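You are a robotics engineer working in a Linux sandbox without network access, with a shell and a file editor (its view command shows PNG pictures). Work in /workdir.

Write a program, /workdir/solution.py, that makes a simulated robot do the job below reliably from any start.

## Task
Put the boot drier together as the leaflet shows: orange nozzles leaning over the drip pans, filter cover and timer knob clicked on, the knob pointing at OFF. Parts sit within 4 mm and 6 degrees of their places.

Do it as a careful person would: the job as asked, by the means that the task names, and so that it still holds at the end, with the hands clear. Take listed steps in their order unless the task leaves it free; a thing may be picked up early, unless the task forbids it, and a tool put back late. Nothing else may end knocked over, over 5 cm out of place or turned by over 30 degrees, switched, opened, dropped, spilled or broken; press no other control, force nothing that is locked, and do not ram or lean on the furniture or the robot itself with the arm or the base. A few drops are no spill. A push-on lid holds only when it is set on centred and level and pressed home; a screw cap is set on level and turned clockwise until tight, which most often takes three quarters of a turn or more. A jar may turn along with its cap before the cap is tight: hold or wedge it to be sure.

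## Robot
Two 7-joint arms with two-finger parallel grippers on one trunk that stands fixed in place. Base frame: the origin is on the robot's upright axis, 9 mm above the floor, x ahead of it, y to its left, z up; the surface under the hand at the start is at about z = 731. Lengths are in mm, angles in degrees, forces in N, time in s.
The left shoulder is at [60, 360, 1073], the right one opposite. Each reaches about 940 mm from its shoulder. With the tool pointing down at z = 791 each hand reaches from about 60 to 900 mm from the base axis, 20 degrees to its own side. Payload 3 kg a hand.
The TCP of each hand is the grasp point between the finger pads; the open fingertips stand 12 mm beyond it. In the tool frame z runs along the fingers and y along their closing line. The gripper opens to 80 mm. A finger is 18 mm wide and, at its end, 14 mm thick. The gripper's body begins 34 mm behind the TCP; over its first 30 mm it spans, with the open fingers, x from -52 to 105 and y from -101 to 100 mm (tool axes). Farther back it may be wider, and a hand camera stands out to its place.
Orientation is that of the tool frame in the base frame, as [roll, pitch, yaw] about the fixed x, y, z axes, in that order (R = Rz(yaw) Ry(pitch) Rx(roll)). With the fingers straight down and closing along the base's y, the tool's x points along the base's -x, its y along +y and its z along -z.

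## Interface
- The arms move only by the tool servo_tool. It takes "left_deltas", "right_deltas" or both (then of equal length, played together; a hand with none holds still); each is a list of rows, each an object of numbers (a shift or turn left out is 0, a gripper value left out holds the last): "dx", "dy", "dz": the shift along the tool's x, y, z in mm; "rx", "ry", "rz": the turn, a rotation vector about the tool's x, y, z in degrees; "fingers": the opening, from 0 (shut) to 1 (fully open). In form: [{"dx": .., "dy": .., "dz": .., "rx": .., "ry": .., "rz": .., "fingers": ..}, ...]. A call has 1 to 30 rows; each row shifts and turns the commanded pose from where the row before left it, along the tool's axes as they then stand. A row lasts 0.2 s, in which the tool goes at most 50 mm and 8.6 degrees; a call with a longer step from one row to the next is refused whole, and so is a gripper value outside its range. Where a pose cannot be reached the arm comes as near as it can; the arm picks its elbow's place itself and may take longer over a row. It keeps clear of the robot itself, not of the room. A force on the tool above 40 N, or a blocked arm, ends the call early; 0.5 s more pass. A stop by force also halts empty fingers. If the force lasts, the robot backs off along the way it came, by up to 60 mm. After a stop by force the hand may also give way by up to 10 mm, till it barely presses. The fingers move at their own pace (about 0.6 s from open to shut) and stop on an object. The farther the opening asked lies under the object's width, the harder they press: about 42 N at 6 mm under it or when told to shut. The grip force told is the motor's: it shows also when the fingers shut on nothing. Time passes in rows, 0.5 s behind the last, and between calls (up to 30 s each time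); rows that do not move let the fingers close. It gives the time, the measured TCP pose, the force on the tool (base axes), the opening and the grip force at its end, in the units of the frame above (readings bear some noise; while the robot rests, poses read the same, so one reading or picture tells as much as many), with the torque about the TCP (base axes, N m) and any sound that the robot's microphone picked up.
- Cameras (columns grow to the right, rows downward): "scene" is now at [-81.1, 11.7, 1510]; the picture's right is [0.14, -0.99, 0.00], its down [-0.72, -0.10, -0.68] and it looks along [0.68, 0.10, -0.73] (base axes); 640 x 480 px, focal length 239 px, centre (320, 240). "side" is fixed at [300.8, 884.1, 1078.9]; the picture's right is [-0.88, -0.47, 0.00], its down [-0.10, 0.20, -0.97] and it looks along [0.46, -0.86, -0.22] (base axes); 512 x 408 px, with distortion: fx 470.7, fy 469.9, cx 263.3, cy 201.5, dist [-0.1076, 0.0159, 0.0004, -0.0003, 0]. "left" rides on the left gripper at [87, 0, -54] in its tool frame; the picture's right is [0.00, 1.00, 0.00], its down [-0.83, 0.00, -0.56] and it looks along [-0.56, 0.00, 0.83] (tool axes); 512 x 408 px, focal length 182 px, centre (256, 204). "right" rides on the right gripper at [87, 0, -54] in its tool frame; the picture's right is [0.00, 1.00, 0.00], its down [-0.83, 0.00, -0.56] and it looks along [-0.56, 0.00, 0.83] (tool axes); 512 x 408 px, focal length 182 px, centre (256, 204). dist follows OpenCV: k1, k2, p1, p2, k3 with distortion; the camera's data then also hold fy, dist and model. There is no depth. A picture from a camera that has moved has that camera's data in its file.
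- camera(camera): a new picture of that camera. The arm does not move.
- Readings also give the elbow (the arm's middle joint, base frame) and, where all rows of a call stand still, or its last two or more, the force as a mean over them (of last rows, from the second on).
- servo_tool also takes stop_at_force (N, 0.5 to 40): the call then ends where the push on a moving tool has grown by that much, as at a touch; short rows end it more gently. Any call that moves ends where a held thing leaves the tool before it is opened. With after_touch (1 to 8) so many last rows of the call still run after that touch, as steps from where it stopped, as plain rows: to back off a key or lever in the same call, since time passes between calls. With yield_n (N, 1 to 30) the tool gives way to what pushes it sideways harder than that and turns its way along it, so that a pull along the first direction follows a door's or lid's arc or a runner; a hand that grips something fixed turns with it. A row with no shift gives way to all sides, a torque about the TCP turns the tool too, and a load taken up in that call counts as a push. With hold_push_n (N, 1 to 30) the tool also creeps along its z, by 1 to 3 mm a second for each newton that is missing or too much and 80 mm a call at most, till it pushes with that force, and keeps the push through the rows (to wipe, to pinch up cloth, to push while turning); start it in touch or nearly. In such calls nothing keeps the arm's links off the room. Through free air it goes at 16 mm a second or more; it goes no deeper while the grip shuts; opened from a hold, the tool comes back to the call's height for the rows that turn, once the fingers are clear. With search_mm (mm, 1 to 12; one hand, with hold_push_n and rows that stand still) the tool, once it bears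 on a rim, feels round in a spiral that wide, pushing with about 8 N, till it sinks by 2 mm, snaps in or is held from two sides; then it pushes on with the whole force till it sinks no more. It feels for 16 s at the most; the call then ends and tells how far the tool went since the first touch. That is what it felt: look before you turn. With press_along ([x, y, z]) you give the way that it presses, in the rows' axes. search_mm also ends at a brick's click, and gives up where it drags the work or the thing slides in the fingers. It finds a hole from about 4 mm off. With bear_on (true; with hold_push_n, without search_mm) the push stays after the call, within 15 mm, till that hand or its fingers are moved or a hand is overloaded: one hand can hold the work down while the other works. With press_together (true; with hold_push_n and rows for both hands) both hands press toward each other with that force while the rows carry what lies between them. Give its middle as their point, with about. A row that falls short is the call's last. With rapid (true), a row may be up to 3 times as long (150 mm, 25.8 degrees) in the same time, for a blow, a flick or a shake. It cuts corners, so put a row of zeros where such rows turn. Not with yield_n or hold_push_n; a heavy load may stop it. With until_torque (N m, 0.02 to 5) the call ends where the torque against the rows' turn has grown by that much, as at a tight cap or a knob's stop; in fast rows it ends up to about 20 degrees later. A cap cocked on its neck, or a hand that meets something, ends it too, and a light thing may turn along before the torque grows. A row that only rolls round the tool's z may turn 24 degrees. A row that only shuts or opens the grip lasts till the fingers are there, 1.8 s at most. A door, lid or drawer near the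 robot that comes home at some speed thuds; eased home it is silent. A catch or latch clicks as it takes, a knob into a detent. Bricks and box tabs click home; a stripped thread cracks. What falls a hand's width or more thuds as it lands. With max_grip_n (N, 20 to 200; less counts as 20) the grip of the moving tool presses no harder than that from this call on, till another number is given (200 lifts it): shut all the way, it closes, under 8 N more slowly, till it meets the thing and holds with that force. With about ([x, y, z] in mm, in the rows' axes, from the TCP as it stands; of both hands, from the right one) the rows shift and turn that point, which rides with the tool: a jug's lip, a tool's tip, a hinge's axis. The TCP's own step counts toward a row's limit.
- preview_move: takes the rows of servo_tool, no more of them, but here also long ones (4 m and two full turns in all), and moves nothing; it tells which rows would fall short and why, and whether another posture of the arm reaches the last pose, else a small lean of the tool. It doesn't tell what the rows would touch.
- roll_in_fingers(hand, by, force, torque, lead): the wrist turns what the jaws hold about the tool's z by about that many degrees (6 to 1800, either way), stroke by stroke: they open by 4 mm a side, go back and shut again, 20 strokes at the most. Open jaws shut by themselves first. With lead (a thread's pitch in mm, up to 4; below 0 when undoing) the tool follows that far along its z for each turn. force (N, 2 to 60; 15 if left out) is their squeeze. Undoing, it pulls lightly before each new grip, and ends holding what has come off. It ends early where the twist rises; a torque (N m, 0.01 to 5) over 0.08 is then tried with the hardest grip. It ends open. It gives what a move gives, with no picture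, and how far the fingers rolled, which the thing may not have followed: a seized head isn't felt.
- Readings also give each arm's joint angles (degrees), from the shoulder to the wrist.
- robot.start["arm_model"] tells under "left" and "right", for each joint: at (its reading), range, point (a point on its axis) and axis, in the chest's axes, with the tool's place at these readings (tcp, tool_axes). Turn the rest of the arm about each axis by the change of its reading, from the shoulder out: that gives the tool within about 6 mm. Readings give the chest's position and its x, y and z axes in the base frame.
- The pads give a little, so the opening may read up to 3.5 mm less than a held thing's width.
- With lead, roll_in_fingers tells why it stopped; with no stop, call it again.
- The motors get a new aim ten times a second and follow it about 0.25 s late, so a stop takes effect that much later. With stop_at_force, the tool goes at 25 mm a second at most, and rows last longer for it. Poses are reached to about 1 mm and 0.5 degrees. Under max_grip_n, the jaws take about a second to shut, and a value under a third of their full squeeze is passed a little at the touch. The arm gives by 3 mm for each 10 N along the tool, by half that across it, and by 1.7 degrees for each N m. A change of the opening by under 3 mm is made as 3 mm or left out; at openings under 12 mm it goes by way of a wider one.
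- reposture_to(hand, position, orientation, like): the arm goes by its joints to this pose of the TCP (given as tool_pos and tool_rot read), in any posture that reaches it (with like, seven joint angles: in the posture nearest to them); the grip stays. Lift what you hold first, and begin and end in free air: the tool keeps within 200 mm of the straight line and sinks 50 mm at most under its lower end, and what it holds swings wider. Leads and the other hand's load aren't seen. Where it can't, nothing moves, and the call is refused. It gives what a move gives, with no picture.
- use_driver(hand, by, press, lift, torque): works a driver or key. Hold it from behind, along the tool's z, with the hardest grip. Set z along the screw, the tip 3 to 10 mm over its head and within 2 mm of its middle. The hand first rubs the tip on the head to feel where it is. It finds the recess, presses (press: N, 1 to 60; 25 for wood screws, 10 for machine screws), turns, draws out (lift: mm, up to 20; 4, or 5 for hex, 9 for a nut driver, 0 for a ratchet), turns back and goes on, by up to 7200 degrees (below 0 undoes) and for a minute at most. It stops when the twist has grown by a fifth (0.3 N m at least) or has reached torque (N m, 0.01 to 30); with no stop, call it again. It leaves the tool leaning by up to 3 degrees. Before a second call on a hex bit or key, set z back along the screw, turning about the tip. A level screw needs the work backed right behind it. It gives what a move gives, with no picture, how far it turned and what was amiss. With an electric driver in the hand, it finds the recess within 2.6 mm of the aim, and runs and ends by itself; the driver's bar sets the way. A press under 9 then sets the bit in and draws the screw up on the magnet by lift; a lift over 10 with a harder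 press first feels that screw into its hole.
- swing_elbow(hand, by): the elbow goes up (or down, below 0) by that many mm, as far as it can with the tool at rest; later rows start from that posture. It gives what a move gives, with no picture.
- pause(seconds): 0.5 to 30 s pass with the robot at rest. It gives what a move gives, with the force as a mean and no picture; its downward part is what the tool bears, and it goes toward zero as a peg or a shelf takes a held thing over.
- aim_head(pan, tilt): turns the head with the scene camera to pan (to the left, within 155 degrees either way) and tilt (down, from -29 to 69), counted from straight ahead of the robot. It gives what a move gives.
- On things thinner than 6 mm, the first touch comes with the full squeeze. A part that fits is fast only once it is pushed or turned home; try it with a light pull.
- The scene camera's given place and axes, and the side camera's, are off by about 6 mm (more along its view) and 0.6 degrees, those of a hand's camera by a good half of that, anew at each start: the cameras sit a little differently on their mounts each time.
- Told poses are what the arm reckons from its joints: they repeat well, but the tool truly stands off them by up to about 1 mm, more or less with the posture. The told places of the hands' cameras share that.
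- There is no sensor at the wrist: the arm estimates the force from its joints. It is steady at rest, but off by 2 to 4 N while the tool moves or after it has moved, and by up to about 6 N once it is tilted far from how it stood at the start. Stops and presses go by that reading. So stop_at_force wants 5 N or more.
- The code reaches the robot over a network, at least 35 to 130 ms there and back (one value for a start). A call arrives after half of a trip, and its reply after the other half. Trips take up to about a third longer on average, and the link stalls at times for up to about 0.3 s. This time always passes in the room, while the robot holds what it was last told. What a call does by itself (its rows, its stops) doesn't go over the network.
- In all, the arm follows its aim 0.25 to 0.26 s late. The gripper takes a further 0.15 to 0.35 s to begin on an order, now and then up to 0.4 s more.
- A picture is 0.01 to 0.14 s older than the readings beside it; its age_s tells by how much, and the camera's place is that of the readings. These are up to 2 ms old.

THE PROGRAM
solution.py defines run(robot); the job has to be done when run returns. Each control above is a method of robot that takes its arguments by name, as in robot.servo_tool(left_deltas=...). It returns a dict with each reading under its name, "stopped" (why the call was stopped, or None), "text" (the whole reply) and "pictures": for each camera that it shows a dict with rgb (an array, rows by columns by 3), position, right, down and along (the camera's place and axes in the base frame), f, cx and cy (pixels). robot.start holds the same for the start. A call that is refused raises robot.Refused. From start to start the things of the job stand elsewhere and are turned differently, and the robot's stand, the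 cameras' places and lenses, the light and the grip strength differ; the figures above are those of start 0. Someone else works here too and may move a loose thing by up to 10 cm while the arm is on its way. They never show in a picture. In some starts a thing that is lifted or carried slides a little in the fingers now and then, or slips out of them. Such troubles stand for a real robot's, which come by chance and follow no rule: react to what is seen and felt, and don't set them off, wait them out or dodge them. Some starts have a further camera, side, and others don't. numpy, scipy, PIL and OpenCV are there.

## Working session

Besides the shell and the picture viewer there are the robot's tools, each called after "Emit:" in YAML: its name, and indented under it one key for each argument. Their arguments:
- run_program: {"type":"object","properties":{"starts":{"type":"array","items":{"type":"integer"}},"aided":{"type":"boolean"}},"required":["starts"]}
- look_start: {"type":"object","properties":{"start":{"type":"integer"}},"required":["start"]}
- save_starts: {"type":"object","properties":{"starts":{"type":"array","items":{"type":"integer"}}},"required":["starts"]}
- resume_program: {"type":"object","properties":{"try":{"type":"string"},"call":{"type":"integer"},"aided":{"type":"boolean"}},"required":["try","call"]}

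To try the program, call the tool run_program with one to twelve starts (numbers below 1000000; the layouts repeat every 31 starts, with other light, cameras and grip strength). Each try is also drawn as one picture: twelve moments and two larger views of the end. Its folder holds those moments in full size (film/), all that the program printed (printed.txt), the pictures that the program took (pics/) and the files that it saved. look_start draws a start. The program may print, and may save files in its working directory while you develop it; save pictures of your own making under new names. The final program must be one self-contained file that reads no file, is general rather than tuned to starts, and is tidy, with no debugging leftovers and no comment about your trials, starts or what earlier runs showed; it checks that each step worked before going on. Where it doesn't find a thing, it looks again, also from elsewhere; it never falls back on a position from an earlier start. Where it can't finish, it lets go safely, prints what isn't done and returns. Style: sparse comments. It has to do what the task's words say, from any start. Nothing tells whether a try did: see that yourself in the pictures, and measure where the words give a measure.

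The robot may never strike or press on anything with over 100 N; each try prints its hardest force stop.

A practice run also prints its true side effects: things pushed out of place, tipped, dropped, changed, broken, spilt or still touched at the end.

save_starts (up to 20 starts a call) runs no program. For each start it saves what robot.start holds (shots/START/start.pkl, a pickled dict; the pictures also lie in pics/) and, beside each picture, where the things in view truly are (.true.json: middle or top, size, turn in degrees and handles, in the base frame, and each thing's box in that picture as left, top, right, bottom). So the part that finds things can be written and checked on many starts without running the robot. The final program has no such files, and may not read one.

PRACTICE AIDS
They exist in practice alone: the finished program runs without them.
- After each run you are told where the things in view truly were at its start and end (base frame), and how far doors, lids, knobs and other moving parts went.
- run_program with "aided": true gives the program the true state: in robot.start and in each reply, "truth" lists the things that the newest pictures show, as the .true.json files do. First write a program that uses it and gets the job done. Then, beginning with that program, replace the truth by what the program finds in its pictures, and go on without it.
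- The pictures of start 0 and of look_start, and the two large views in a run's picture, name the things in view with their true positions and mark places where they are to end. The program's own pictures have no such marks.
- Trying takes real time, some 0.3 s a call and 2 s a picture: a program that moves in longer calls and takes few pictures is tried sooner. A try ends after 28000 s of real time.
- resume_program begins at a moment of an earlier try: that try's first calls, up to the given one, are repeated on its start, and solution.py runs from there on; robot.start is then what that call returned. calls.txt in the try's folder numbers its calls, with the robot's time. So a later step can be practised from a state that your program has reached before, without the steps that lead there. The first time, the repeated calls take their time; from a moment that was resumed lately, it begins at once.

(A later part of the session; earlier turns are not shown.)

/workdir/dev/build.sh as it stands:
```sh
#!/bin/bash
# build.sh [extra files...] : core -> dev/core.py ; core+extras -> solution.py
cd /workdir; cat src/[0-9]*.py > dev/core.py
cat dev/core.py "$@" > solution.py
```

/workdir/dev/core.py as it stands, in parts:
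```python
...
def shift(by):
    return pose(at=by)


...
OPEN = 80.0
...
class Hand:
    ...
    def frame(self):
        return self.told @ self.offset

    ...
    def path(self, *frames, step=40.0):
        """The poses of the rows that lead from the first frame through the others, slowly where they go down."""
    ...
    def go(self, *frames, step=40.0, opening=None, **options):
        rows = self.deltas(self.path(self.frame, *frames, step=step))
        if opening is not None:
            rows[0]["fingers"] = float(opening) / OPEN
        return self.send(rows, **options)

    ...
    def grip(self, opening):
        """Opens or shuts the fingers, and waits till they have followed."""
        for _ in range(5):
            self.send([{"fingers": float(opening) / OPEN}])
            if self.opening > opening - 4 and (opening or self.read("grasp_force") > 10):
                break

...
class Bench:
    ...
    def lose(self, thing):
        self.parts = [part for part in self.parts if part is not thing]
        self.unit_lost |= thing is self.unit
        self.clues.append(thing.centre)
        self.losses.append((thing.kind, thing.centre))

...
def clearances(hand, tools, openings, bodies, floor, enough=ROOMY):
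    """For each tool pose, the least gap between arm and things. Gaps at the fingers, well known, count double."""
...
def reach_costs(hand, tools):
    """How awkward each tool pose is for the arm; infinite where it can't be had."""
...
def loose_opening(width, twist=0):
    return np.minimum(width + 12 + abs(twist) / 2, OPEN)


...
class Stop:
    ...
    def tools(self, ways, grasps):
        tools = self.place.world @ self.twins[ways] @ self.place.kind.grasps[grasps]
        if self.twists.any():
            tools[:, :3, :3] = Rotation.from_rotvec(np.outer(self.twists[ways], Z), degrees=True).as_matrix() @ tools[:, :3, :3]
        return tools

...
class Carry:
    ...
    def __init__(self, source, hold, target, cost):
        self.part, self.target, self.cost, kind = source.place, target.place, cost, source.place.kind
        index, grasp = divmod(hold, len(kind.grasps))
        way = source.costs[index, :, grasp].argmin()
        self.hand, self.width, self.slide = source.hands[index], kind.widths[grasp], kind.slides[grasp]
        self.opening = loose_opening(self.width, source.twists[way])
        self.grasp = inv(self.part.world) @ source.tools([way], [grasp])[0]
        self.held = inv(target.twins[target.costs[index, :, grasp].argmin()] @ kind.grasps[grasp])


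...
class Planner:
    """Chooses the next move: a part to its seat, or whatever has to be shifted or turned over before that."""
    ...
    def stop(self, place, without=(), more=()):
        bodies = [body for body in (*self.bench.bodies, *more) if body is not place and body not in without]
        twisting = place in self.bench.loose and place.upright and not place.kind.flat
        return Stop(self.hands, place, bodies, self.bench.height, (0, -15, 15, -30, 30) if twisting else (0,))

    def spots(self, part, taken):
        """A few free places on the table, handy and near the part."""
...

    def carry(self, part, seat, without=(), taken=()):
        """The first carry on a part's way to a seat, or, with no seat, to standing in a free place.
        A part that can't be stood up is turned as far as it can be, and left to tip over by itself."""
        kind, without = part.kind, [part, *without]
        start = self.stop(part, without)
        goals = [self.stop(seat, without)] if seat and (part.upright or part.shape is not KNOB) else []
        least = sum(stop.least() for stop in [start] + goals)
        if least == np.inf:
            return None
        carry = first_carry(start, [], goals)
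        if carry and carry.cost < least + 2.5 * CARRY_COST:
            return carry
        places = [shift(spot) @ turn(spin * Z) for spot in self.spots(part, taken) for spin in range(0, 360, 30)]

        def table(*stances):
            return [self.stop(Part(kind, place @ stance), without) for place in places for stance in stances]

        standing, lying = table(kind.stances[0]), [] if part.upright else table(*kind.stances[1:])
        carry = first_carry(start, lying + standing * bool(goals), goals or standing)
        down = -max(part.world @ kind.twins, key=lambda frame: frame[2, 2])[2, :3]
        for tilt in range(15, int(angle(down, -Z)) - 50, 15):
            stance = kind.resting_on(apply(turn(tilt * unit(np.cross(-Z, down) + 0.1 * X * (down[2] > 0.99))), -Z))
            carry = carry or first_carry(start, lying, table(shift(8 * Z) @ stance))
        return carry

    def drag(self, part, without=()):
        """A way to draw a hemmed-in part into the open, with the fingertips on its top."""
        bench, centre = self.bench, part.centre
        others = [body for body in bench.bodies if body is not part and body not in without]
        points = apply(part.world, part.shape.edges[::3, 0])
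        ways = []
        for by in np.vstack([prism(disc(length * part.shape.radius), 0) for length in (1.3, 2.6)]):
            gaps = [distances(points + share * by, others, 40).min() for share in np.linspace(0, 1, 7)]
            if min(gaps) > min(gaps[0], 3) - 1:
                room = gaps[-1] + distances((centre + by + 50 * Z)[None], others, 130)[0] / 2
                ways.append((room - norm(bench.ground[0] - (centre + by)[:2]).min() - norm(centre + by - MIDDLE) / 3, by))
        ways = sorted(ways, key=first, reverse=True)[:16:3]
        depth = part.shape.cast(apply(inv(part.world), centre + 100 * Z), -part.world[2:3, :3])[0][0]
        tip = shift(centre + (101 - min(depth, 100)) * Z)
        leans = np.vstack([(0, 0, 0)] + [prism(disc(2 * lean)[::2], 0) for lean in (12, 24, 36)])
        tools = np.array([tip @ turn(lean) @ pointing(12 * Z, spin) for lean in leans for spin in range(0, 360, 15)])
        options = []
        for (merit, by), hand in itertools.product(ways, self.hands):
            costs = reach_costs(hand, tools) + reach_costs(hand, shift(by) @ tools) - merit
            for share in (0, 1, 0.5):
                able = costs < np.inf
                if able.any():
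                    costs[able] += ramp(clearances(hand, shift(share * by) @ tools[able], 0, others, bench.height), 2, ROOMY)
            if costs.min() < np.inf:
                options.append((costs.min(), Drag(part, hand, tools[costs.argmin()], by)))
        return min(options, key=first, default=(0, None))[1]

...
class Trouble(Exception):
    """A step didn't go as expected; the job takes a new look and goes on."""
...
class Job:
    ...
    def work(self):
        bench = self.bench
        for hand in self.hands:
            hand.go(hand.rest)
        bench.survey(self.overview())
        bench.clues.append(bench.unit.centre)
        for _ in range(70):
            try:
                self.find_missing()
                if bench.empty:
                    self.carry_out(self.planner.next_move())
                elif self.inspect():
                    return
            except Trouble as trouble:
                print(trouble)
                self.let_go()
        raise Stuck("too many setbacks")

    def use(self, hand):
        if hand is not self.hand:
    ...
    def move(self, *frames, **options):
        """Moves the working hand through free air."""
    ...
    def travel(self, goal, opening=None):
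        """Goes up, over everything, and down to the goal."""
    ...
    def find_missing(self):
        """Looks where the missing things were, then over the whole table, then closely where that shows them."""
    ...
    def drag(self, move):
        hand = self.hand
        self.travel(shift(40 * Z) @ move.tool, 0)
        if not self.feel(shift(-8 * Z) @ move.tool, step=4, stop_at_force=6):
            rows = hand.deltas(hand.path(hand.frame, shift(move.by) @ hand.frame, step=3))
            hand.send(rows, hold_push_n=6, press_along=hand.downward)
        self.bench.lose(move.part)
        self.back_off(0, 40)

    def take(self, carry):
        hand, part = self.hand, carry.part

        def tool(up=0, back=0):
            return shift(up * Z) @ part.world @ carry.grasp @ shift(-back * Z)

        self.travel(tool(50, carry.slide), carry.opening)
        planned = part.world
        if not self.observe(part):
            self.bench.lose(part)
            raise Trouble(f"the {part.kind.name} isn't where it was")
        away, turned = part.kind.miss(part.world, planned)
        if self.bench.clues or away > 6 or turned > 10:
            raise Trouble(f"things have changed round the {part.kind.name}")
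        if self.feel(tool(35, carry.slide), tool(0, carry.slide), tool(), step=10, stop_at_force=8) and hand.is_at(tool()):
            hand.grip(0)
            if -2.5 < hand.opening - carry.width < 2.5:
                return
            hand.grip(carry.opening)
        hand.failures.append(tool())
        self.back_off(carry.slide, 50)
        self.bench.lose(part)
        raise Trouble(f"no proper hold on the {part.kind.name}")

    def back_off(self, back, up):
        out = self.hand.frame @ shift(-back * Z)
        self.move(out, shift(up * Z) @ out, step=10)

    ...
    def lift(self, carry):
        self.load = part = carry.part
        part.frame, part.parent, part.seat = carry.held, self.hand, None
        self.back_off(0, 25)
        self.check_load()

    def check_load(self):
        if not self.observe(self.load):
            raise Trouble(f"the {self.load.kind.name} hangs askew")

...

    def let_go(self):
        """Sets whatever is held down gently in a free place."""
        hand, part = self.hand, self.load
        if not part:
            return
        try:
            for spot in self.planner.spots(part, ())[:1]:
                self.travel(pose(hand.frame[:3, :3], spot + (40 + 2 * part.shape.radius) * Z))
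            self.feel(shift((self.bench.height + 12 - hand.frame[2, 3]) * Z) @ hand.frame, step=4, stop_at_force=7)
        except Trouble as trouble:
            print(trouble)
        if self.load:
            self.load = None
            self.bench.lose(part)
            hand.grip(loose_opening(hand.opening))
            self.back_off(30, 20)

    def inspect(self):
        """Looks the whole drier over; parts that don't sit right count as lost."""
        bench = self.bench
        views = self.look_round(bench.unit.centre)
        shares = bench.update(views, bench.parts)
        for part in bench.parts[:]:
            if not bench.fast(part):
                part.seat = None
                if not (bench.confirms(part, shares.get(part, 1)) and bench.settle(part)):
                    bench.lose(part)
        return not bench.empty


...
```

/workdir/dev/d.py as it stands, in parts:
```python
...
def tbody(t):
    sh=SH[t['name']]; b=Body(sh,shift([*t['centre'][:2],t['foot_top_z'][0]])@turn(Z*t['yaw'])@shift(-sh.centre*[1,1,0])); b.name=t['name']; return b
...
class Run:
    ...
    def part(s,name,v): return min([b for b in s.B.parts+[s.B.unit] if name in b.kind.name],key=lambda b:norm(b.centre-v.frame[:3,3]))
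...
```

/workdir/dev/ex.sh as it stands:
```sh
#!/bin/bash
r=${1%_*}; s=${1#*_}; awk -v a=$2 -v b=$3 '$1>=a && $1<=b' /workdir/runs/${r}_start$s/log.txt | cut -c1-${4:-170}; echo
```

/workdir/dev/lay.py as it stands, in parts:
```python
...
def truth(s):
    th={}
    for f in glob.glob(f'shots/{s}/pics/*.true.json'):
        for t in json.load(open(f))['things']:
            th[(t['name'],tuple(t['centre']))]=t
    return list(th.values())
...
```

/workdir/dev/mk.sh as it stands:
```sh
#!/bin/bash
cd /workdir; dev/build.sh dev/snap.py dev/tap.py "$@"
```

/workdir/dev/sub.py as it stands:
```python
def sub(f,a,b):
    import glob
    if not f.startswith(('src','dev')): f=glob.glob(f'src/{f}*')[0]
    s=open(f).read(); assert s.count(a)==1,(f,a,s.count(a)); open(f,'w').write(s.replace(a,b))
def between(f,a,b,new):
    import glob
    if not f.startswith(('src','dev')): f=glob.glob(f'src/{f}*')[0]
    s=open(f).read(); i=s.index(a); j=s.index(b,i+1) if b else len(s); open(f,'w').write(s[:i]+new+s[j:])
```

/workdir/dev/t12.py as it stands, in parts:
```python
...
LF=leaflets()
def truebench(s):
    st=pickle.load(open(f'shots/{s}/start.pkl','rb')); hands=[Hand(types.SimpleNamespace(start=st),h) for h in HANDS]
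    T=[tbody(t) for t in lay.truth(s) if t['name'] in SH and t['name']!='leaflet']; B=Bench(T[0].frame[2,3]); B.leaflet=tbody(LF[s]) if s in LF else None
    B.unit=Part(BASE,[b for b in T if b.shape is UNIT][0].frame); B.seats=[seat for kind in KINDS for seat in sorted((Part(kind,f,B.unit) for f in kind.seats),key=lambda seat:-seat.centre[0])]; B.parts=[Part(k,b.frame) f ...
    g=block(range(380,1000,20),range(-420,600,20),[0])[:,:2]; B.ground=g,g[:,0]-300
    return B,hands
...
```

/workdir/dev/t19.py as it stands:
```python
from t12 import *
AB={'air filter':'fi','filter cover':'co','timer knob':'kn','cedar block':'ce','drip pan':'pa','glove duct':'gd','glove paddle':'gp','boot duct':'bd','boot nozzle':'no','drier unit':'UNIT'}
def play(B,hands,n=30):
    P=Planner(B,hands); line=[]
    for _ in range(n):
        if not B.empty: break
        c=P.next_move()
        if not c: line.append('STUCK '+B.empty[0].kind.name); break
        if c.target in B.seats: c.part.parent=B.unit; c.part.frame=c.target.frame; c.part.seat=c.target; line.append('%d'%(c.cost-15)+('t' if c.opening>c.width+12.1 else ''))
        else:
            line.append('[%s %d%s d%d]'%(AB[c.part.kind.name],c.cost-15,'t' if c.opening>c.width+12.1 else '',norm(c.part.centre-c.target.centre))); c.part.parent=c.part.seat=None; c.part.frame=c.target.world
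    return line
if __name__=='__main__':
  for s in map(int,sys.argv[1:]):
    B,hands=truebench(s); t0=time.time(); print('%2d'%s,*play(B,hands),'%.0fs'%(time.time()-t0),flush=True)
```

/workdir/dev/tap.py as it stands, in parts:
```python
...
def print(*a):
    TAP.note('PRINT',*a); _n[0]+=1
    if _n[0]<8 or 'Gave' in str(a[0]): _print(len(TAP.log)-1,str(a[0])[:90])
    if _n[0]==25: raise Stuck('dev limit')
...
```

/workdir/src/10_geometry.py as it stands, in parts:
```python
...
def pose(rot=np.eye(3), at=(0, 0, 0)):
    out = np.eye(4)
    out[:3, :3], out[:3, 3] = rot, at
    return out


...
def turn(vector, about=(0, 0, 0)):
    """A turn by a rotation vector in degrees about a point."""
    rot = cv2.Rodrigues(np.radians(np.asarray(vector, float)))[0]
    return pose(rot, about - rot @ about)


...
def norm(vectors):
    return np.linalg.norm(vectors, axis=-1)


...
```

```bash
cd /workdir && export OMP_NUM_THREADS=1 && python - <<'E'
import sys; sys.path.insert(0,'dev')
from sub import *
sub('dev/t12.py',"B.leaflet=tbody(LF[s]) if s in LF else None","""B.leaflet=tbody(LF[s%31]) if s%31 in LF else None
    if B.leaflet: B.leaflet.frame=shift(np.subtract(*[[t['centre'] for t in lay.truth(k) if t['name']=='drier unit'][0] for k in (s,s%31)]))@B.leaflet.frame""")
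E
python dev/t19.py 108 231 & python dev/t19.py 217 7 224 62 226 232; wait
```

```text
217 15 3 10 13 14 12 0 2 0 2 1 1 5 5 11s
108 10 1 10 9 12 29 2 3 7 3 [bd 17 d363] 2 STUCK boot duct 22s
 7 10 1 11 12 12 12 [bd 44t d368] 8 15 7 12 22 2 [no 24 d304] 5 [no 25 d344] 5 20s
231 [fi 4 d353] [UNIT 18 d126] 11 5 14 8 27 13 0 36t 1 0 [bd 34 d95] 19 2 25 4 11s
224 10 1 11 12 12 12 [bd 44t d368] 8 15 7 12 22 2 [no 24 d304] 5 [no 25 d344] 5 20s
62 15 3 10 27 13 13 3 11 [no 63t d476] 8 12 8 [bd 32 d278] 15 5 10 15s
226 10 6 13 8 13 13 2 0 1 1 1 4 9 48t 23s
232 12 1 11 9 25 12 1 4 2 1 11 1 3 37t 25s
```

```bash
cd /workdir && export OMP_NUM_THREADS=1 && python - <<'E'
import sys; sys.path.insert(0,'dev')
from sub import *
sub('60','''            tools[:, :3, :3] = Rotation.from_rotvec(np.outer(self.twists[ways], Z), degrees=True).as_matrix() @ tools[:, :3, :3]
        return tools''','''            tips = tools @ shift(12 * Z)
            tips[:, :3, :3] = Rotation.from_rotvec(np.outer(self.twists[ways], Z), degrees=True).as_matrix() @ tips[:, :3, :3]
            return tips @ shift(-12 * Z)
        return tools''')
sub('65','(0, -15, 15, -30, 30) if twisting','(0, -15, 15, -30, 30, -45, 45) if twisting')
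sub('60','''        self.opening = loose_opening(self.width, source.twists[way])
''','''        self.twist = source.twists[way]
        self.opening = loose_opening(self.width, self.twist)
''')
sub('70','''            if -2.5 < hand.opening - carry.width < 2.5:
                return''','''            if abs(hand.opening - carry.width) < 2.5 or (carry.twist and hand.opening > 12):
                return''')
sub('70','''        self.back_off(0, 25)
        self.check_load()
''','''        self.back_off(0, 25)
        if abs(self.hand.opening - carry.width) > 3:
            raise Trouble(f"the {part.kind.name} is held across its corners")
        self.check_load()
''')
E
dev/mk.sh; python dev/t19.py 108 231 0 & python dev/t19.py 7 9 15 3; wait
```

```text
 7 10 1 11 12 12 12 [bd 43t d368] 8 15 7 12 22 2 [no 24 d304] 5 [no 25 d344] 5 23s
108 10 1 10 9 12 29 2 3 [bd 65t d415] 7 3 1 1 3 [no 61t d375] 3 29s
231 [fi 4 d353] [UNIT 18 d126] 11 5 14 8 27 13 0 36t 1 0 [bd 34 d95] 19 2 25 4 14s
 9 10 6 13 8 13 13 2 0 1 1 1 4 9 47t 22s
 0 15 3 10 28 13 13 3 11 [no 65t d476] 5 13 8 [bd 32 d278] 16 5 11 17s
15 12 1 11 9 25 12 1 4 2 1 10 1 3 39t 25s
 3 11 2 17 8 15 16 36t 14t 0 0 2 2 3 3 9s
```

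```bash
cd /workdir && export OMP_NUM_THREADS=1 && python - <<'E'
import sys; sys.path.insert(0,'dev')
from sub import *
sub('70','''            try:
                self.find_missing()
''','''            try:
                self.let_go()
                self.find_missing()
''')
sub('70','''                print(trouble)
                self.let_go()
        raise''','''                print(trouble)
        raise''')
between('70','    def let_go(self):','    def inspect(self):','''    def let_go(self):
        """Sets whatever is held down gently, in a free place if one can be reached."""
        hand, part = self.hand, self.load
        try:
            for tool in self.planner.unloading(hand, part) if part else []:
                self.travel(tool)
        except Trouble as trouble:
            print(trouble)
        if self.load:
            self.load = None
            hand.go(shift((self.bench.height + 12 - hand.frame[2, 3]) * Z) @ hand.frame, step=4, stop_at_force=7)
            self.bench.lose(part)
            hand.grip(loose_opening(hand.opening))
            self.back_off(30, 20)

''')
sub('65','''    def carry(self, part, seat, without=(), taken=()):''','''    def unloading(self, hand, part):
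        """The best pose of the hand over a free place for what it holds, if there is one."""
        bench, options = self.bench, []
        others = [body for body in bench.bodies if body is not part]
        for spot in self.spots(part, ()):
            tools = np.array([shift(spot + 20 * Z) @ turn(spin * Z) @ pose(hand.frame[:3, :3]) for spin in range(0, 360, 30)])
            costs = reach_costs(hand, tools) - clearances(hand, tools, OPEN, others, -np.inf, 30.0)
            options.append((costs.min(), shift((20 + 2 * part.shape.radius) * Z) @ tools[costs.argmin()]))
        return [tool for cost, tool in sorted(options, key=first)[:1] if cost < np.inf]

    def carry(self, part, seat, without=(), taken=()):''')
sub('65','''                ways.append((room - norm(bench.ground[0]''','''                room -= 40 * sum(kind is part.kind and norm(at - centre - by) < 25 for kind, at in bench.losses)
                ways.append((room - norm(bench.ground[0]''')
sub('70','''        self.bench.lose(move.part)
        self.back_off(0, 40)''','''        hand.failures.append(move.tool)
        self.bench.lose(move.part)
        self.back_off(0, 40)''')
E
dev/mk.sh; grep -n "^def pose" -A6 src/10_geometry.py; cat > dev/t43.py <<'E'
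from t19 import *
B,hands=truebench(3); P=Planner(B,hands); p=B.parts[9]; t=time.time(); print(P.unloading(hands[0],p),time.time()-t)
E
python dev/t43.py; cat dev/t27.py | head -40; cp -r src old/src_ctx6a
```

```text
19:def pose(rot=np.eye(3), at=(0, 0, 0)):
20-    out = np.eye(4)
21-    out[:3, :3], out[:3, 3] = rot, at
22-    return out
23-
24-
25-def shift(by):
[array([[ -1.  ,  -0.  ,  -0.  , 540.  ],
       [ -0.  ,   1.  ,  -0.  , 300.  ],
       [  0.  ,   0.  ,  -1.  , 881.33],
       [  0.  ,   0.  ,   0.  ,   1.  ]])] 0.030408382415771484
from t19 import *
def case(ki,si,n):
    rng=np.random.default_rng([ki,si,n]); k=KINDS[ki]; s=rng.choice([1,2,3,4,6,9,10,11,13,15,16,20,21,22,23,24,26,29,30]); B,hands=truebench(s)
    for seat in B.seats:
        p=[p for p in B.loose if p.kind is seat.kind][0]
        if seat.kind is k and (len([x for x in B.empty if x.kind is k])==1 or rng.random()<.5): break
        p.parent=B.unit; p.frame=seat.frame; p.seat=seat
    a,b=p.centre,seat.centre; others=[x for x in B.bodies if x is not p]
    while True:
        at=a+(b-a)*rng.random()+rng.normal(size=3)*50; at[2]=B.height; p.frame=shift(at)@turn(rng.uniform(0,360)*Z)@k.stances[si]
        gap=distances(apply(p.frame,p.shape.edges[::3,0]),others,200).min()
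        if gap>1 and at[0]>330: return B,hands,p,seat,gap
if __name__=='__main__':
  for ki in map(int,sys.argv[2:]):
    k=KINDS[ki]
    for si in range(1,len(k.stances)):
        out=[]
        for n in range(int(sys.argv[1])):
            B,hands,p,seat,gap=case(ki,si,n); P=Planner(B,hands); P.weighed_at=B.unit.centre; line=''; c0=None
            for _ in range(22):
                t0=time.time(); c=P.next_move(); line+='T'*int((time.time()-t0)/20)
                if not c: line+='STUCK%d'%gap; break
                if isinstance(c,Drag): c.part.frame=shift(c.by)@c.part.frame; B.losses.append((k,c.part.centre)); line+='d'; continue
                c0=c0 or c.part is p and c.cost
                if c.target in B.seats: c.part.parent=B.unit; c.part.frame=c.target.frame; c.part.seat=c.target
                else: c.part.parent=c.part.seat=None; c.part.frame=c.target.world
                line+='.' if c.part is p else 'U' if c.part is B.unit else 'o'
                if p.seat: break
                if apply(p.world,p.shape.corners)[:,2].min()>B.height+5:
                    line+='(%d)'%angle(p.world[:3,2],Z); st=max(k.stances,key=lambda s:-abs(s[2,2]-p.world[2,2])); p.frame=shift(np.r_[p.centre[:2],B.height])@st
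            else: line+='LOOP'
            out.append(line+('%d'%c0 if c0 and p.seat else ''))
        print(AB[k.name],si,*out,flush=True)
```

Emit:
run_program:
  starts: [96,114,107,108,62,231]
  aided: true

```text
start 96: the program ran to its end; ended at 514 s after 266 calls; force stops 0; side effects: none; picture: runs/019_start96/film.png
truly, at the start (base frame, mm): drier unit middle [674.0, 23.0, 771.0], turned -88.0 degrees; boot duct middle [673.0, 237.0, 783.0], turned -24.0 degrees; boot nozzle middle [765.0, 245.0, 781.0], turned -37.0 degrees; glove duct middle [876.0, 21.0, 763.0], turned 93.0 degrees; glove paddle middle [679.0, 389.0, 782.0], turned -94.0 degrees; drip pan middle [389.0, 215.0, 745.0], turned -91.0 degrees; boot duct middle [598.0, -367.0, 783.0], turned 41.0 degrees; boot nozzle middle [596.0, -227.0, 781.0], turned 56.0 degrees; glove duct middle [828.0, -289.0, 763.0], turned -56.0 degrees; glove paddle middle [490.0, -42.0, 782.0], turned 127.0 degrees; drip pan middle [542.0, -123.0, 745.0], turned 80.0 degrees; air filter middle [524.0, 59.0, 747.0], turned -65.0 degrees; cedar block middle [712.0, -186.0, 749.0], turned 125.0 degrees; filter cover middle [407.0, 87.0, 750.0], turned 149.0 degrees; timer knob middle [545.0, -301.0, 746.0], turned 39.0 degrees
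truly, at the end (base frame, mm): drier unit middle [674.0, 23.0, 771.0], turned -88.0 degrees; boot duct middle [673.0, 237.0, 783.0], turned -24.0 degrees; boot nozzle middle [765.0, 245.0, 781.0], turned -37.0 degrees; glove duct middle [921.0, 125.0, 751.0], turned -148.0 degrees; glove paddle middle [679.0, 389.0, 782.0], turned -94.0 degrees; drip pan middle [633.0, 126.0, 798.0], turned -88.0 degrees; boot duct middle [598.0, -367.0, 783.0], turned 41.0 degrees; boot nozzle middle [596.0, -227.0, 781.0], turned 56.0 degrees; glove duct middle [730.0, -13.0, 816.0], turned -88.0 degrees; glove paddle middle [482.0, 38.0, 759.0], turned 106.0 degrees; drip pan middle [641.0, -84.0, 798.0], turned -88.0 degrees; air filter middle [632.0, 51.0, 802.0], turned 92.0 degrees; cedar block middle [683.0, 23.0, 802.0], turned -133.0 degrees; filter cover middle [631.0, 52.0, 803.0], turned -88.0 degrees; timer knob middle [630.0, -19.0, 799.0], turned -90.0 degrees; splash guard middle [636.0, -909.0, 747.0], turned -88.0 degrees
36 no proper hold on the air filter
60 the glove paddle left the fingers
227 the glove duct left the fingers
264 Gave up: no way to bring the glove duct to its place. Not in place:

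start 114: the program ran to its end; ended at 825 s after 456 calls; force stops 0; side effects: none; picture: runs/019_start114/film.png
truly, at the start (base frame, mm): drier unit middle [721.0, 23.0, 772.0], turned -96.0 degrees; boot duct middle [627.0, 360.0, 784.0], turned -117.0 degrees; boot nozzle middle [826.0, 255.0, 781.0], turned -112.0 degrees; glove duct middle [556.0, 316.0, 764.0], turned -127.0 degrees; glove paddle middle [906.0, 178.0, 782.0], turned 76.0 degrees; drip pan middle [707.0, 317.0, 745.0], turned 43.0 degrees; boot duct middle [852.0, -311.0, 784.0], turned -124.0 degrees; boot nozzle middle [742.0, -258.0, 781.0], turned -161.0 degrees; glove duct middle [839.0, -111.0, 764.0], turned -7.0 degrees; glove paddle middle [670.0, -305.0, 782.0], turned -99.0 degrees; drip pan middle [660.0, -196.0, 745.0], turned -20.0 degrees; air filter middle [572.0, 155.0, 747.0], turned -107.0 degrees; cedar block middle [450.0, -213.0, 749.0], turned 47.0 degrees; filter cover middle [547.0, -12.0, 751.0], turned 144.0 degrees; timer knob middle [556.0, -106.0, 746.0], turned 31.0 degrees
truly, at the end (base frame, mm): drier unit middle [721.0, 23.0, 772.0], turned -96.0 degrees; boot duct middle [780.0, 127.0, 837.0], turned -96.0 degrees; boot nozzle middle [766.0, 129.0, 911.0], turned -96.0 degrees; glove duct middle [778.0, 55.0, 817.0], turned 84.0 degrees; glove paddle middle [778.0, 54.0, 874.0], turned 84.0 degrees; drip pan middle [673.0, -78.0, 798.0], turned 84.0 degrees; boot duct middle [757.0, -91.0, 837.0], turned -96.0 degrees; boot nozzle middle [743.0, -90.0, 911.0], turned -96.0 degrees; glove duct middle [771.0, -20.0, 817.0], turned 85.0 degrees; glove paddle middle [771.0, -20.0, 874.0], turned -96.0 degrees; drip pan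 middle [694.0, 132.0, 798.0], turned 84.0 degrees; air filter middle [682.0, 57.0, 803.0], turned -96.0 degrees; cedar block middle [729.0, 22.0, 802.0], turned 126.0 degrees; filter cover middle [682.0, 57.0, 804.0], turned 84.0 degrees; timer knob middle [671.0, -12.0, 800.0], turned -97.0 degrees; splash guard middle [526.0, -864.0, 747.0], turned -99.0 degrees

start 107: the program ran to its end; ended at 890 s after 459 calls; force stops 0; side effects: none; picture: runs/019_start107/film.png
truly, at the start (base frame, mm): drier unit middle [813.0, -54.0, 784.0], turned 8.0 degrees; boot duct middle [470.0, 9.0, 796.0], turned -86.0 degrees; boot nozzle middle [788.0, 191.0, 794.0], turned 43.0 degrees; glove duct middle [700.0, 230.0, 776.0], turned -18.0 degrees; glove paddle middle [511.0, 186.0, 795.0], turned -148.0 degrees; drip pan middle [681.0, 116.0, 758.0], turned -80.0 degrees; boot duct middle [710.0, -257.0, 796.0], turned -3.0 degrees; boot nozzle middle [633.0, -411.0, 794.0], turned -76.0 degrees; glove duct middle [780.0, -295.0, 776.0], turned -31.0 degrees; glove paddle middle [758.0, -344.0, 795.0], turned 2.0 degrees; drip pan middle [392.0, -242.0, 758.0], turned -64.0 degrees; air filter middle [608.0, -17.0, 760.0], turned 151.0 degrees; cedar block middle [593.0, -226.0, 762.0], turned 60.0 degrees; filter cover middle [523.0, -186.0, 763.0], turned 52.0 degrees; timer knob middle [570.0, -511.0, 759.0], turned -121.0 degrees
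truly, at the end (base frame, mm): drier unit middle [753.0, -44.0, 784.0], turned 9.0 degrees; boot duct middle [854.0, 20.0, 849.0], turned 9.0 degrees; boot nozzle middle [639.0, -28.0, 924.0], turned 9.0 degrees; glove duct middle [782.0, 15.0, 829.0], turned -171.0 degrees; glove paddle middle [781.0, 14.0, 887.0], turned 9.0 degrees; drip pan middle [655.0, -99.0, 811.0], turned 9.0 degrees; boot duct middle [637.0, -15.0, 849.0], turned -171.0 degrees; boot nozzle middle [857.0, 6.0, 924.0], turned 9.0 degrees; glove duct middle [707.0, 3.0, 829.0], turned -171.0 degrees; glove paddle middle [707.0, 4.0, 887.0], turned 10.0 degrees; drip pan middle [863.0, -65.0, 811.0], turned -171.0 degrees; air filter middle [730.0, -91.0, 815.0], turned 9.0 degrees; cedar block middle [752.0, -36.0, 815.0], turned 159.0 degrees; filter cover middle [730.0, -91.0, 816.0], turned -171.0 degrees; timer knob middle [800.0, -83.0, 812.0], turned 9.0 degrees; splash guard middle [546.0, -1068.0, 760.0], turned -94.0 degrees
239 the glove duct is held across its corners

start 108: the program ran to its end; ended at 1205 s after 639 calls; force stops 0; side effects: none; picture: runs/019_start108/film.png
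truly, at the start (base frame, mm): drier unit middle [730.0, 46.0, 776.0], turned -93.0 degrees; boot duct middle [935.0, 94.0, 788.0], turned -59.0 degrees; boot nozzle middle [709.0, 369.0, 785.0], turned -21.0 degrees; glove duct middle [716.0, 248.0, 768.0], turned -89.0 degrees; glove paddle middle [891.0, 211.0, 786.0], turned -157.0 degrees; drip pan middle [555.0, 269.0, 749.0], turned 70.0 degrees; boot duct middle [821.0, -251.0, 788.0], turned -100.0 degrees; boot nozzle middle [869.0, -151.0, 785.0], turned -172.0 degrees; glove duct middle [786.0, -187.0, 768.0], turned 59.0 degrees; glove paddle middle [597.0, -193.0, 786.0], turned 107.0 degrees; drip pan middle [706.0, -207.0, 749.0], turned -9.0 degrees; air filter middle [482.0, 142.0, 751.0], turned 5.0 degrees; cedar block middle [545.0, -145.0, 753.0], turned 172.0 degrees; filter cover middle [557.0, 114.0, 754.0], turned -96.0 degrees; timer knob middle [617.0, -301.0, 750.0], turned 147.0 degrees
truly, at the end (base frame, mm): drier unit middle [729.0, 45.0, 776.0], turned -93.0 degrees; boot duct middle [783.0, 153.0, 841.0], turned 88.0 degrees; boot nozzle middle [769.0, 153.0, 915.0], turned -92.0 degrees; glove duct middle [785.0, 81.0, 821.0], turned -93.0 degrees; glove paddle middle [781.0, 4.0, 878.0], turned 87.0 degrees; drip pan middle [696.0, 153.0, 802.0], turned 87.0 degrees; boot duct middle [772.0, -66.0, 841.0], turned -93.0 degrees; boot nozzle middle [759.0, -65.0, 915.0], turned -94.0 degrees; glove duct middle [781.0, 5.0, 821.0], turned 87.0 degrees; glove paddle middle [786.0, 80.0, 878.0], turned 87.0 degrees; drip pan middle [687.0, -58.0, 802.0], turned 87.0 degrees; air filter middle [689.0, 77.0, 806.0], turned 87.0 degrees; cedar block middle [737.0, 45.0, 806.0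], turned -176.0 degrees; filter cover middle [689.0, 77.0, 807.0], turned -93.0 degrees; timer knob middle [682.0, 8.0, 803.0], turned -93.0 degrees; splash guard middle [595.0, -846.0, 751.0], turned -94.0 degrees
229 the boot duct hangs askew
399 the boot nozzle left the fingers
552 the boot nozzle doesn't sit as it should
586 the boot nozzle doesn't sit as it should

start 62: the program ran to its end; ended at 779 s after 433 calls; force stops 0; side effects: none; picture: runs/019_start62/film.png
truly, at the start (base frame, mm): drier unit middle [802.0, 125.0, 785.0], turned -91.0 degrees; boot duct middle [831.0, 449.0, 797.0], turned -89.0 degrees; boot nozzle middle [967.0, 296.0, 794.0], turned -45.0 degrees; glove duct middle [627.0, 127.0, 777.0], turned -172.0 degrees; glove paddle middle [627.0, 276.0, 795.0], turned -66.0 degrees; drip pan middle [777.0, 368.0, 758.0], turned -141.0 degrees; boot duct middle [815.0, -129.0, 797.0], turned -61.0 degrees; boot nozzle middle [864.0, -285.0, 794.0], turned -154.0 degrees; glove duct middle [487.0, -157.0, 777.0], turned -149.0 degrees; glove paddle middle [676.0, -169.0, 795.0], turned 8.0 degrees; drip pan middle [539.0, -51.0, 758.0], turned -105.0 degrees; air filter middle [627.0, 186.0, 760.0], turned 140.0 degrees; cedar block middle [753.0, -95.0, 762.0], turned 64.0 degrees; filter cover middle [663.0, 24.0, 763.0], turned -97.0 degrees; timer knob middle [675.0, -93.0, 759.0], turned -48.0 degrees
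truly, at the end (base frame, mm): drier unit middle [802.0, 125.0, 785.0], turned -91.0 degrees; boot duct middle [852.0, 233.0, 850.0], turned 89.0 degrees; boot nozzle middle [839.0, 233.0, 924.0], turned -91.0 degrees; glove duct middle [854.0, 86.0, 830.0], turned -91.0 degrees; glove paddle middle [854.0, 86.0, 887.0], turned 89.0 degrees; drip pan middle [766.0, 230.0, 811.0], turned -91.0 degrees; boot duct middle [847.0, 14.0, 850.0], turned -91.0 degrees; boot nozzle middle [834.0, 14.0, 924.0], turned -91.0 degrees; glove duct middle [856.0, 162.0, 830.0], turned 88.0 degrees; glove paddle middle [856.0, 162.0, 887.0], turned 88.0 degrees; drip pan middle [762.0, 21.0, 811.0], turned -91.0 degrees; air filter middle [760.0, 155.0, 814.0], turned -91.0 degrees; cedar block middle [810.0, 125.0, 815.0], turned 48.0 degrees; filter cover middle [760.0, 156.0, 816.0], turned 89.0 degrees; timer knob middle [755.0, 86.0, 812.0], turned -94.0 degrees; splash guard middle [715.0, -812.0, 760.0], turned -90.0 degrees
83 things have changed round the timer knob
133 the drip pan isn't where it was

start 231: the program ran to its end; ended at 1356 s after 716 calls; force stops 0; side effects: none; picture: runs/019_start231/film.png
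truly, at the start (base frame, mm): drier unit middle [866.0, -7.0, 782.0], turned 8.0 degrees; boot duct middle [523.0, 55.0, 794.0], turned -86.0 degrees; boot nozzle middle [841.0, 238.0, 791.0], turned 43.0 degrees; glove duct middle [753.0, 277.0, 774.0], turned -18.0 degrees; glove paddle middle [564.0, 233.0, 792.0], turned -148.0 degrees; drip pan middle [734.0, 163.0, 755.0], turned -80.0 degrees; boot duct middle [763.0, -211.0, 794.0], turned -3.0 degrees; boot nozzle middle [686.0, -365.0, 791.0], turned -76.0 degrees; glove duct middle [834.0, -248.0, 774.0], turned -31.0 degrees; glove paddle middle [812.0, -297.0, 792.0], turned 2.0 degrees; drip pan middle [446.0, -195.0, 755.0], turned -64.0 degrees; air filter middle [662.0, 29.0, 757.0], turned 151.0 degrees; cedar block middle [647.0, -179.0, 759.0], turned 60.0 degrees; filter cover middle [577.0, -139.0, 760.0], turned 52.0 degrees; timer knob middle [623.0, -464.0, 756.0], turned -121.0 degrees
truly, at the end (base frame, mm): drier unit middle [760.0, 2.0, 782.0], turned 12.0 degrees; boot duct middle [642.0, 27.0, 847.0], turned -168.0 degrees; boot nozzle middle [860.0, 58.0, 921.0], turned 11.0 degrees; glove duct middle [786.0, 63.0, 827.0], turned -168.0 degrees; glove paddle middle [785.0, 63.0, 884.0], turned 12.0 degrees; drip pan middle [665.0, -57.0, 808.0], turned 12.0 degrees; boot duct middle [858.0, 71.0, 847.0], turned 11.0 degrees; boot nozzle middle [651.0, -60.0, 834.0], turned 6.0 degrees; glove duct middle [712.0, 48.0, 827.0], turned 12.0 degrees; glove paddle middle [712.0, 48.0, 884.0], turned 12.0 degrees; drip pan middle [870.0, -14.0, 808.0], turned -167.0 degrees; air filter middle [739.0, -45.0, 812.0], turned -168.0 degrees; cedar block middle [758.0, 10.0, 812.0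], turned 78.0 degrees; filter cover middle [739.0, -45.0, 813.0], turned 12.0 degrees; timer knob middle [808.0, -35.0, 809.0], turned 12.0 degrees; splash guard middle [600.0, -1021.0, 757.0], turned -94.0 degrees
154 the cedar block isn't where it was
367 the boot duct left the fingers
394 the boot duct left the fingers
497 the boot nozzle doesn't sit as it should
566 the boot duct left the fingers
614 the boot nozzle isn't where it was
714 Gave up: can't find the drip pan. Not in place:
```

```bash
cd /workdir && export OMP_NUM_THREADS=1 && python dev/ev.py 019 | grep calls; dev/ex.sh 019_96 28 66 190; dev/ex.sh 019_96 215 266 190
```

```text
019_start107 460 calls 889.5 s 18 carries 4 slid? 16 ['timer knob 0.3 z0.7 y0 t0']
019_start108 640 calls 1205.1 s 21 carries 13 slid? 16 ['air filter 0.4 z-0.3 y0 t3', 'timer knob 1.2 z0.7 y0 t0']
019_start114 457 calls 825.1 s 18 carries 10 slid? 16 ['timer knob 0.1 z1.7 y-1 t0']
019_start231 717 calls 1355.8 s 25 carries 7 slid? 16 ['boot duct 1.0 z0.7 y0 t180', 'boot nozzle 73.6 z-89.3 y-6 t71', 'timer knob 0.8 z0.7 y0 t0']
019_start62 434 calls 779.1 s 18 carries 6 slid? 16 ['air filter 0.9 z-0.3 y0 t3', 'timer knob 0.4 z0.7 y-3 t0']
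019_start96 267 calls 514.2 s 10 carries 3 slid? 16 ['boot duct 111.9 z-52.3 y64 t0', 'boot nozzle 126.0 z-129.3 y51 t0', 'glove duct 204.1 z-52.3 y-60 t90']
28    mark 0.41 -171.0 yaw 38.6 [39.0]
28 CARRY air filter left cost 26 w 50 62.0 at [523.  59. 745.] lean 0 0 seat [ 0.  0. 25.]
34    see [-0.8 -0.7 -0.9] U35 co89 fi64 pa94 pa83 gp81
36 PRINT no proper hold on the air filter
49    see [-0.9 -0.5 -0.8] U80 co95 bd93 pa84 pa86 gp93 no89
49    WAYUP fi True 1.0 -5 44 [0]
49    FOUND [('fi', [560.0, 7.0, 744.0], [-0.0, -0.0, 1.0], (3, 0))] missing [] 1.1s
49    FOUND [] missing [] 0.0s
49 CARRY glove paddle left cost 16 w 16.6 28.6 at [489. -42. 780.] lean 0 0 [540. 300. 780.] [ 0. -0. 77.]
52    see [-1.   0.3 -1.4] U63 pa86 gp93 no96 fi87
54    grip 16.0 43.1 [-0.2 -0.7  1.5]
57    see [-1.3  0.3 -0.9] U59 pa95 gp94 no89 fi87 ('held', [0.4, -0.2, 0.0], [0.2, 0.0, 0.0])
59    !  4 (left hand): the held thing left the tool; the commanded pose is now the 
60 PRINT the glove paddle left the fingers

220    see [-0.1  0.3 -2.6] gd87
222    grip 29.2 43.2 [-0.4  0.1  1.4]
225    see [0. 0. 0.] gd57 ('held', [4.4, 0.4, 0.0], [-0.0, 0.0, 0.1])
225    SLID? 0.57 -> 0.75 [4.7 0.3 1.9] [-0.1 -0.7  0.3]
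226    !  3 (left hand): the held thing left the tool; the commanded pose is now the 
227 PRINT the glove duct left the fingers
240    see [-0.9 -0.8 -1.1] U86 co67 bd77 pa90 pa90 ce75 no78 kn77
240    FOUND [('gd', [922.0, 125.0, 748.0], [-1.0, -0.0, 0.0], (3, 90))] missing [] 1.0s
240    FOUND [] missing [] 0.0s
240 CARRY glove duct right cost 23 w 30 42.0 at [ 825. -287.  761.] lean 15 15 seat [-0.  -1.9 49.2]
246    see [-0.7  1.7 -1.6] gd92
248    grip 30.1 42.6 [ 1.9 -2.   2.2]
251    see [0. 0. 0.] gd80 ('held', [0.3, 0.0, 0.1], [0.0, 0.0, -0.0])
255    see [ 0.4  1.1 -0.8] U86 co62 pa93 pa96 gd78 ce80 no84 kn86 gd89 ('held', [-0.2, -0.1, 0.0], [-0.0, -0.0, -0.0])
258    see [ 0.7  0.7 -0.7] U85 co76 pa96 gd72 ce72 kn91 gd94 ('held', [0.2, 0.0, 0.1], [-0.0, 0.0, -0.0])
260    !  3 (right hand): it sank and bears again, or is held from two sides; the com [-2.1, -1.4, -16.0]
260    push 17.5 -> 1.5 True [ 0.7 -3.2  4.5]
264    see [ 0.7  0.8 -0.9] U84 co62 pa97 pa98 gd97 ce77 no88 kn98 gd91
264    settle gd 1.8 1.0 True
264 PRINT Gave up: no way to bring the glove duct to its place. Not in place: glove duct, glove paddle, glove paddle, boot duct, boot duct, boot nozzle, boot nozzle
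```

```bash
cd /workdir && dev/ex.sh 019_231 355 720 200 | grep -v "see \["; dev/ex.sh 019_108 220 640 200 | grep -v "see \[" | awk '($1<245||($1>385&&$1<420)||$1>525)'
```

```text
362    grip 33.2 29.8 [ 0.2 -0.7 -0.3]
366    ! thud 5 (left hand): the held thing left the tool; the commanded pose is now the 
367 PRINT the boot duct left the fingers
380    settle bd 1.2 0.3 True
380    FOUND [('bd', [858.0, 72.0, 845.0], [0.0, 0.0, 1.0], (282, 90))] missing [] 1.3s
380    FOUND [] missing [] 0.0s
380 CARRY boot duct right cost 18 w 44 56.0 at [ 764. -210.  792.] lean 15 15 seat [-1.7  0.  86.3]
389    grip 44.0 29.9 [ 0.  -0.6 -0.5]
393    !  3 (right hand): the held thing left the tool; the commanded pose is now the
394 PRINT the boot duct left the fingers
406    settle bd 2.4 1.7 True
406    FOUND [('bd', [640.0, 28.0, 846.0], [-0.02, 0.01, 1.0], (127, 90)), ('bd', [804.0, -295.0, 766.0], [-0.01, 1.0, 0.0], (2, 90))] missing [] 1.3s
406    FOUND [] missing [] 0.0s
406 CARRY boot duct right cost 54 w 34 46.0 at [ 804. -295.  766.] lean 1 0 [ 500. -100.  766.] [ -0. -13.  80.]
412    grip 34.0 30.0 [ 0.3 -1.2  1. ]
415    SLID? 0.30 -> 0.81 [ 4.6  0.  -1.5] [-0.   0.   0.2]
419    SLID? 0.78 -> 0.82 [-1.7  0.  -0.1] [ 0.   0.  -0.2]
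427 CARRY boot duct left cost 38 w 34 46.0 at [ 499. -100.  766.] lean 45 45 seat [ 0.  12.9 92.9]
438    grip 34.0 30.2 [ 1.5 -2.5 -0.4]
449    push 1.0 -> 1.0 True [ 2.3  0.1 -0.3]
453    settle bd 1.0 0.7 True
453 CARRY boot nozzle left cost 43 w 34 46.0 at [841. 238. 789.] lean 30 30 seat [ 0.   5.4 41.4]
458    grip 33.5 30.6 [ 0.8 -0.9 -0.7]
469    push 0.7 -> 0.7 True [1.  0.8 5.2]
473    settle no 1.3 1.1 True
473 CARRY boot nozzle right cost 19 w 31 43.0 at [ 687. -364.  789.] lean 0 0 seat [ -0. -22.  71.]
482    grip 30.5 29.8 [-1.1 -0.1 -0.2]
489    SLID? 0.71 -> 0.75 [ 0.2 -0.1  0.1] [-0. -0. -0.]
493    push -3.2 -> -3.2 True [0.7 0.4 1. ]
497 PRINT the boot nozzle doesn't sit as it should
512    FOUND [('bd', [591.0, 111.0, 761.0], [-1.0, -0.0, -0.0], (2, 90)), ('no', [651.0, -35.0, 828.0], [-0.1, 0.93, 0.35], (2, 69))] missing [] 1.6s
512    FOUND [] missing [] 0.0s
512 CARRY boot duct left cost 67 w 44 56.0 at [591. 111. 761.] lean 15 15 [620. 200. 761.] [-8.3  0.  12.8]
520    grip 44.0 29.4 [1.1 0.4 0.1]
530    SLID? 0.83 -> 0.87 [ 0.2  0.  -0. ] [ 0.   0.  -0.1]
535 CARRY boot duct left cost 44 w 44 56.0 at [620. 200. 761.] lean 45 45 [540. 180. 792.] [ 8.6 -0.  88.6]
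542    grip 44.0 29.7 [ 0.9 -0.2  0.8]
558 CARRY boot duct left cost 17 w 44 56.0 at [540. 180. 792.] lean 15 15 seat [-1.7  0.  86.3]
564    grip 44.0 29.6 [0.8 0.  0.4]
565    !  4 (left hand): the held thing left the tool; the commanded pose is now the 
566 PRINT the boot duct left the fingers
579    FOUND [('bd', [543.0, 181.0, 792.0], [0.0, 0.0, 1.0], (2, 180))] missing [] 1.0s
579    FOUND [] missing [] 0.0s
579 CARRY boot duct left cost 17 w 44 56.0 at [543. 181. 792.] lean 15 15 seat [-1.7  0.  86.3]
585    grip 44.0 29.8 [ 0.6 -0.3  0.6]
598    !  3 (left hand): it sank and bears again, or is held from two sides; the comm [-0.4, 2.7, -15.9]
598    push 43.5 -> 19.4 False [ 0.9 -0.5 -0.8]
604    !  3 (left hand): it sank and bears again, or is held from two sides; the comm [-2.1, 1.5, 0.4]
604    push 17.9 -> 1.6 True [ 1.3 -1.3 -1.5]
608    settle bd 1.0 0.6 True
608 CARRY boot nozzle right cost 31 w 31 43.0 at [651. -35. 829.] lean 39 30 seat [  0.  -17.5  74.8]
614 PRINT the boot nozzle isn't where it was
628    FOUND [] missing ['pa', 'no'] 1.7s
655    FOUND [] missing ['pa', 'no'] 7.2s
671    FOUND [] missing ['pa', 'no'] 1.7s
699    FOUND [] missing ['pa', 'no'] 6.7s
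714    FOUND [] missing ['pa', 'no'] 1.9s
714 PRINT Gave up: can't find the drip pan. Not in place: drip pan, boot nozzle

226    grip 33.8 41.1 [ 0.8 -2.3 -1.2]
229    SLID? 0.26 -> 0.30 [-0.  0.  0.] [0. 0. 0.]
229 PRINT the boot duct hangs askew
386    settle no 1.8 0.4 True
386 CARRY boot nozzle right cost 79 w 31 58.0 at [ 869. -152.  783.] lean 45 45 [ 540. -180.  783.] [  0.  -15.4  73.6]
394    grip 30.5 40.9 [-2.1 -3.7  1.1]
397    SLID? 0.28 -> 0.75 [-4.   0.2  4.3] [0.3 1.6 1.7]
398    !  2 (right hand): the held thing left the tool; the commanded pose is now the
399 PRINT the boot nozzle left the fingers
412    FOUND [('no', [836.0, -69.0, 761.0], [0.0, -0.73, -0.68], (3, 133))] missing [] 1.8s
412    FOUND [] missing [] 0.0s
412 CARRY boot duct right cost 17 w 44 56.0 at [773. -67. 839.] lean 16 15 [ 540. -180.  786.] [ 1.7 -0.  86.3]
418    grip 44.0 41.1 [-0.6 -1.1 -0.9]
528    push 0.7 -> 0.7 True [-1.4 -2.1 -0.3]
532    settle bd 1.6 0.4 True
532 CARRY boot nozzle right cost 36 w 31 43.0 at [ 680. -280.  761.] lean 43 60 [ 460. -260.  801.] [ -0. -29.  67.]
537    grip 31.1 41.1 [-2.   1.6  0. ]
540    SLID? 0.69 -> 0.78 [ 0.5  0.1 -0.5] [-0.1 -0.8  0.8]
552 PRINT the boot nozzle doesn't sit as it should
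565    FOUND [('no', [415.0, -177.0, 762.0], [0.0, -0.73, -0.69], (3, 133))] missing [] 1.2s
565    FOUND [] missing [] 0.0s
565 CARRY boot nozzle right cost 36 w 31 43.0 at [ 415. -177.  762.] lean 44 60 [ 460. -180.  801.] [ -0. -29.  67.]
571    grip 31.1 41.3 [-1.9  0.4  0.6]
574    SLID? 0.70 -> 0.75 [ 0.2  0.1 -0.6] [ 0.1 -0.5 -0.2]
586 PRINT the boot nozzle doesn't sit as it should
599    FOUND [('no', [462.0, -179.0, 784.0], [-0.0, -0.0, 1.0], (2, 0))] missing [] 1.6s
599    FOUND [] missing [] 0.0s
599 CARRY boot nozzle right cost 19 w 31 43.0 at [ 462. -179.  784.] lean 0 0 seat [ -0. -22.  71.]
605    grip 30.2 41.6 [-2.5 -0.4 -0.7]
612    SLID? 0.29 -> 0.61 [-4.5 -0.   8.8] [-0.1  0.3 -0.2]
616    push 0.0 -> 0.0 True [-1.  -1.3  4.8]
620    settle no 2.0 1.8 True
636    settle pa 1.0 0.2 True
636    settle gp 1.2 0.2 True
636    settle pa 1.4 1.5 True
636    settle gp 1.3 0.9 True
636    settle gd 0.7 0.6 True
636    settle no 1.3 0.8 True
636    settle gd 1.0 1.3 True
636    settle ce 0.8 0.7 True
636    settle bd 0.9 0.5 True
636    settle bd 0.8 0.6 True
636    settle no 2.0 1.5 True
```

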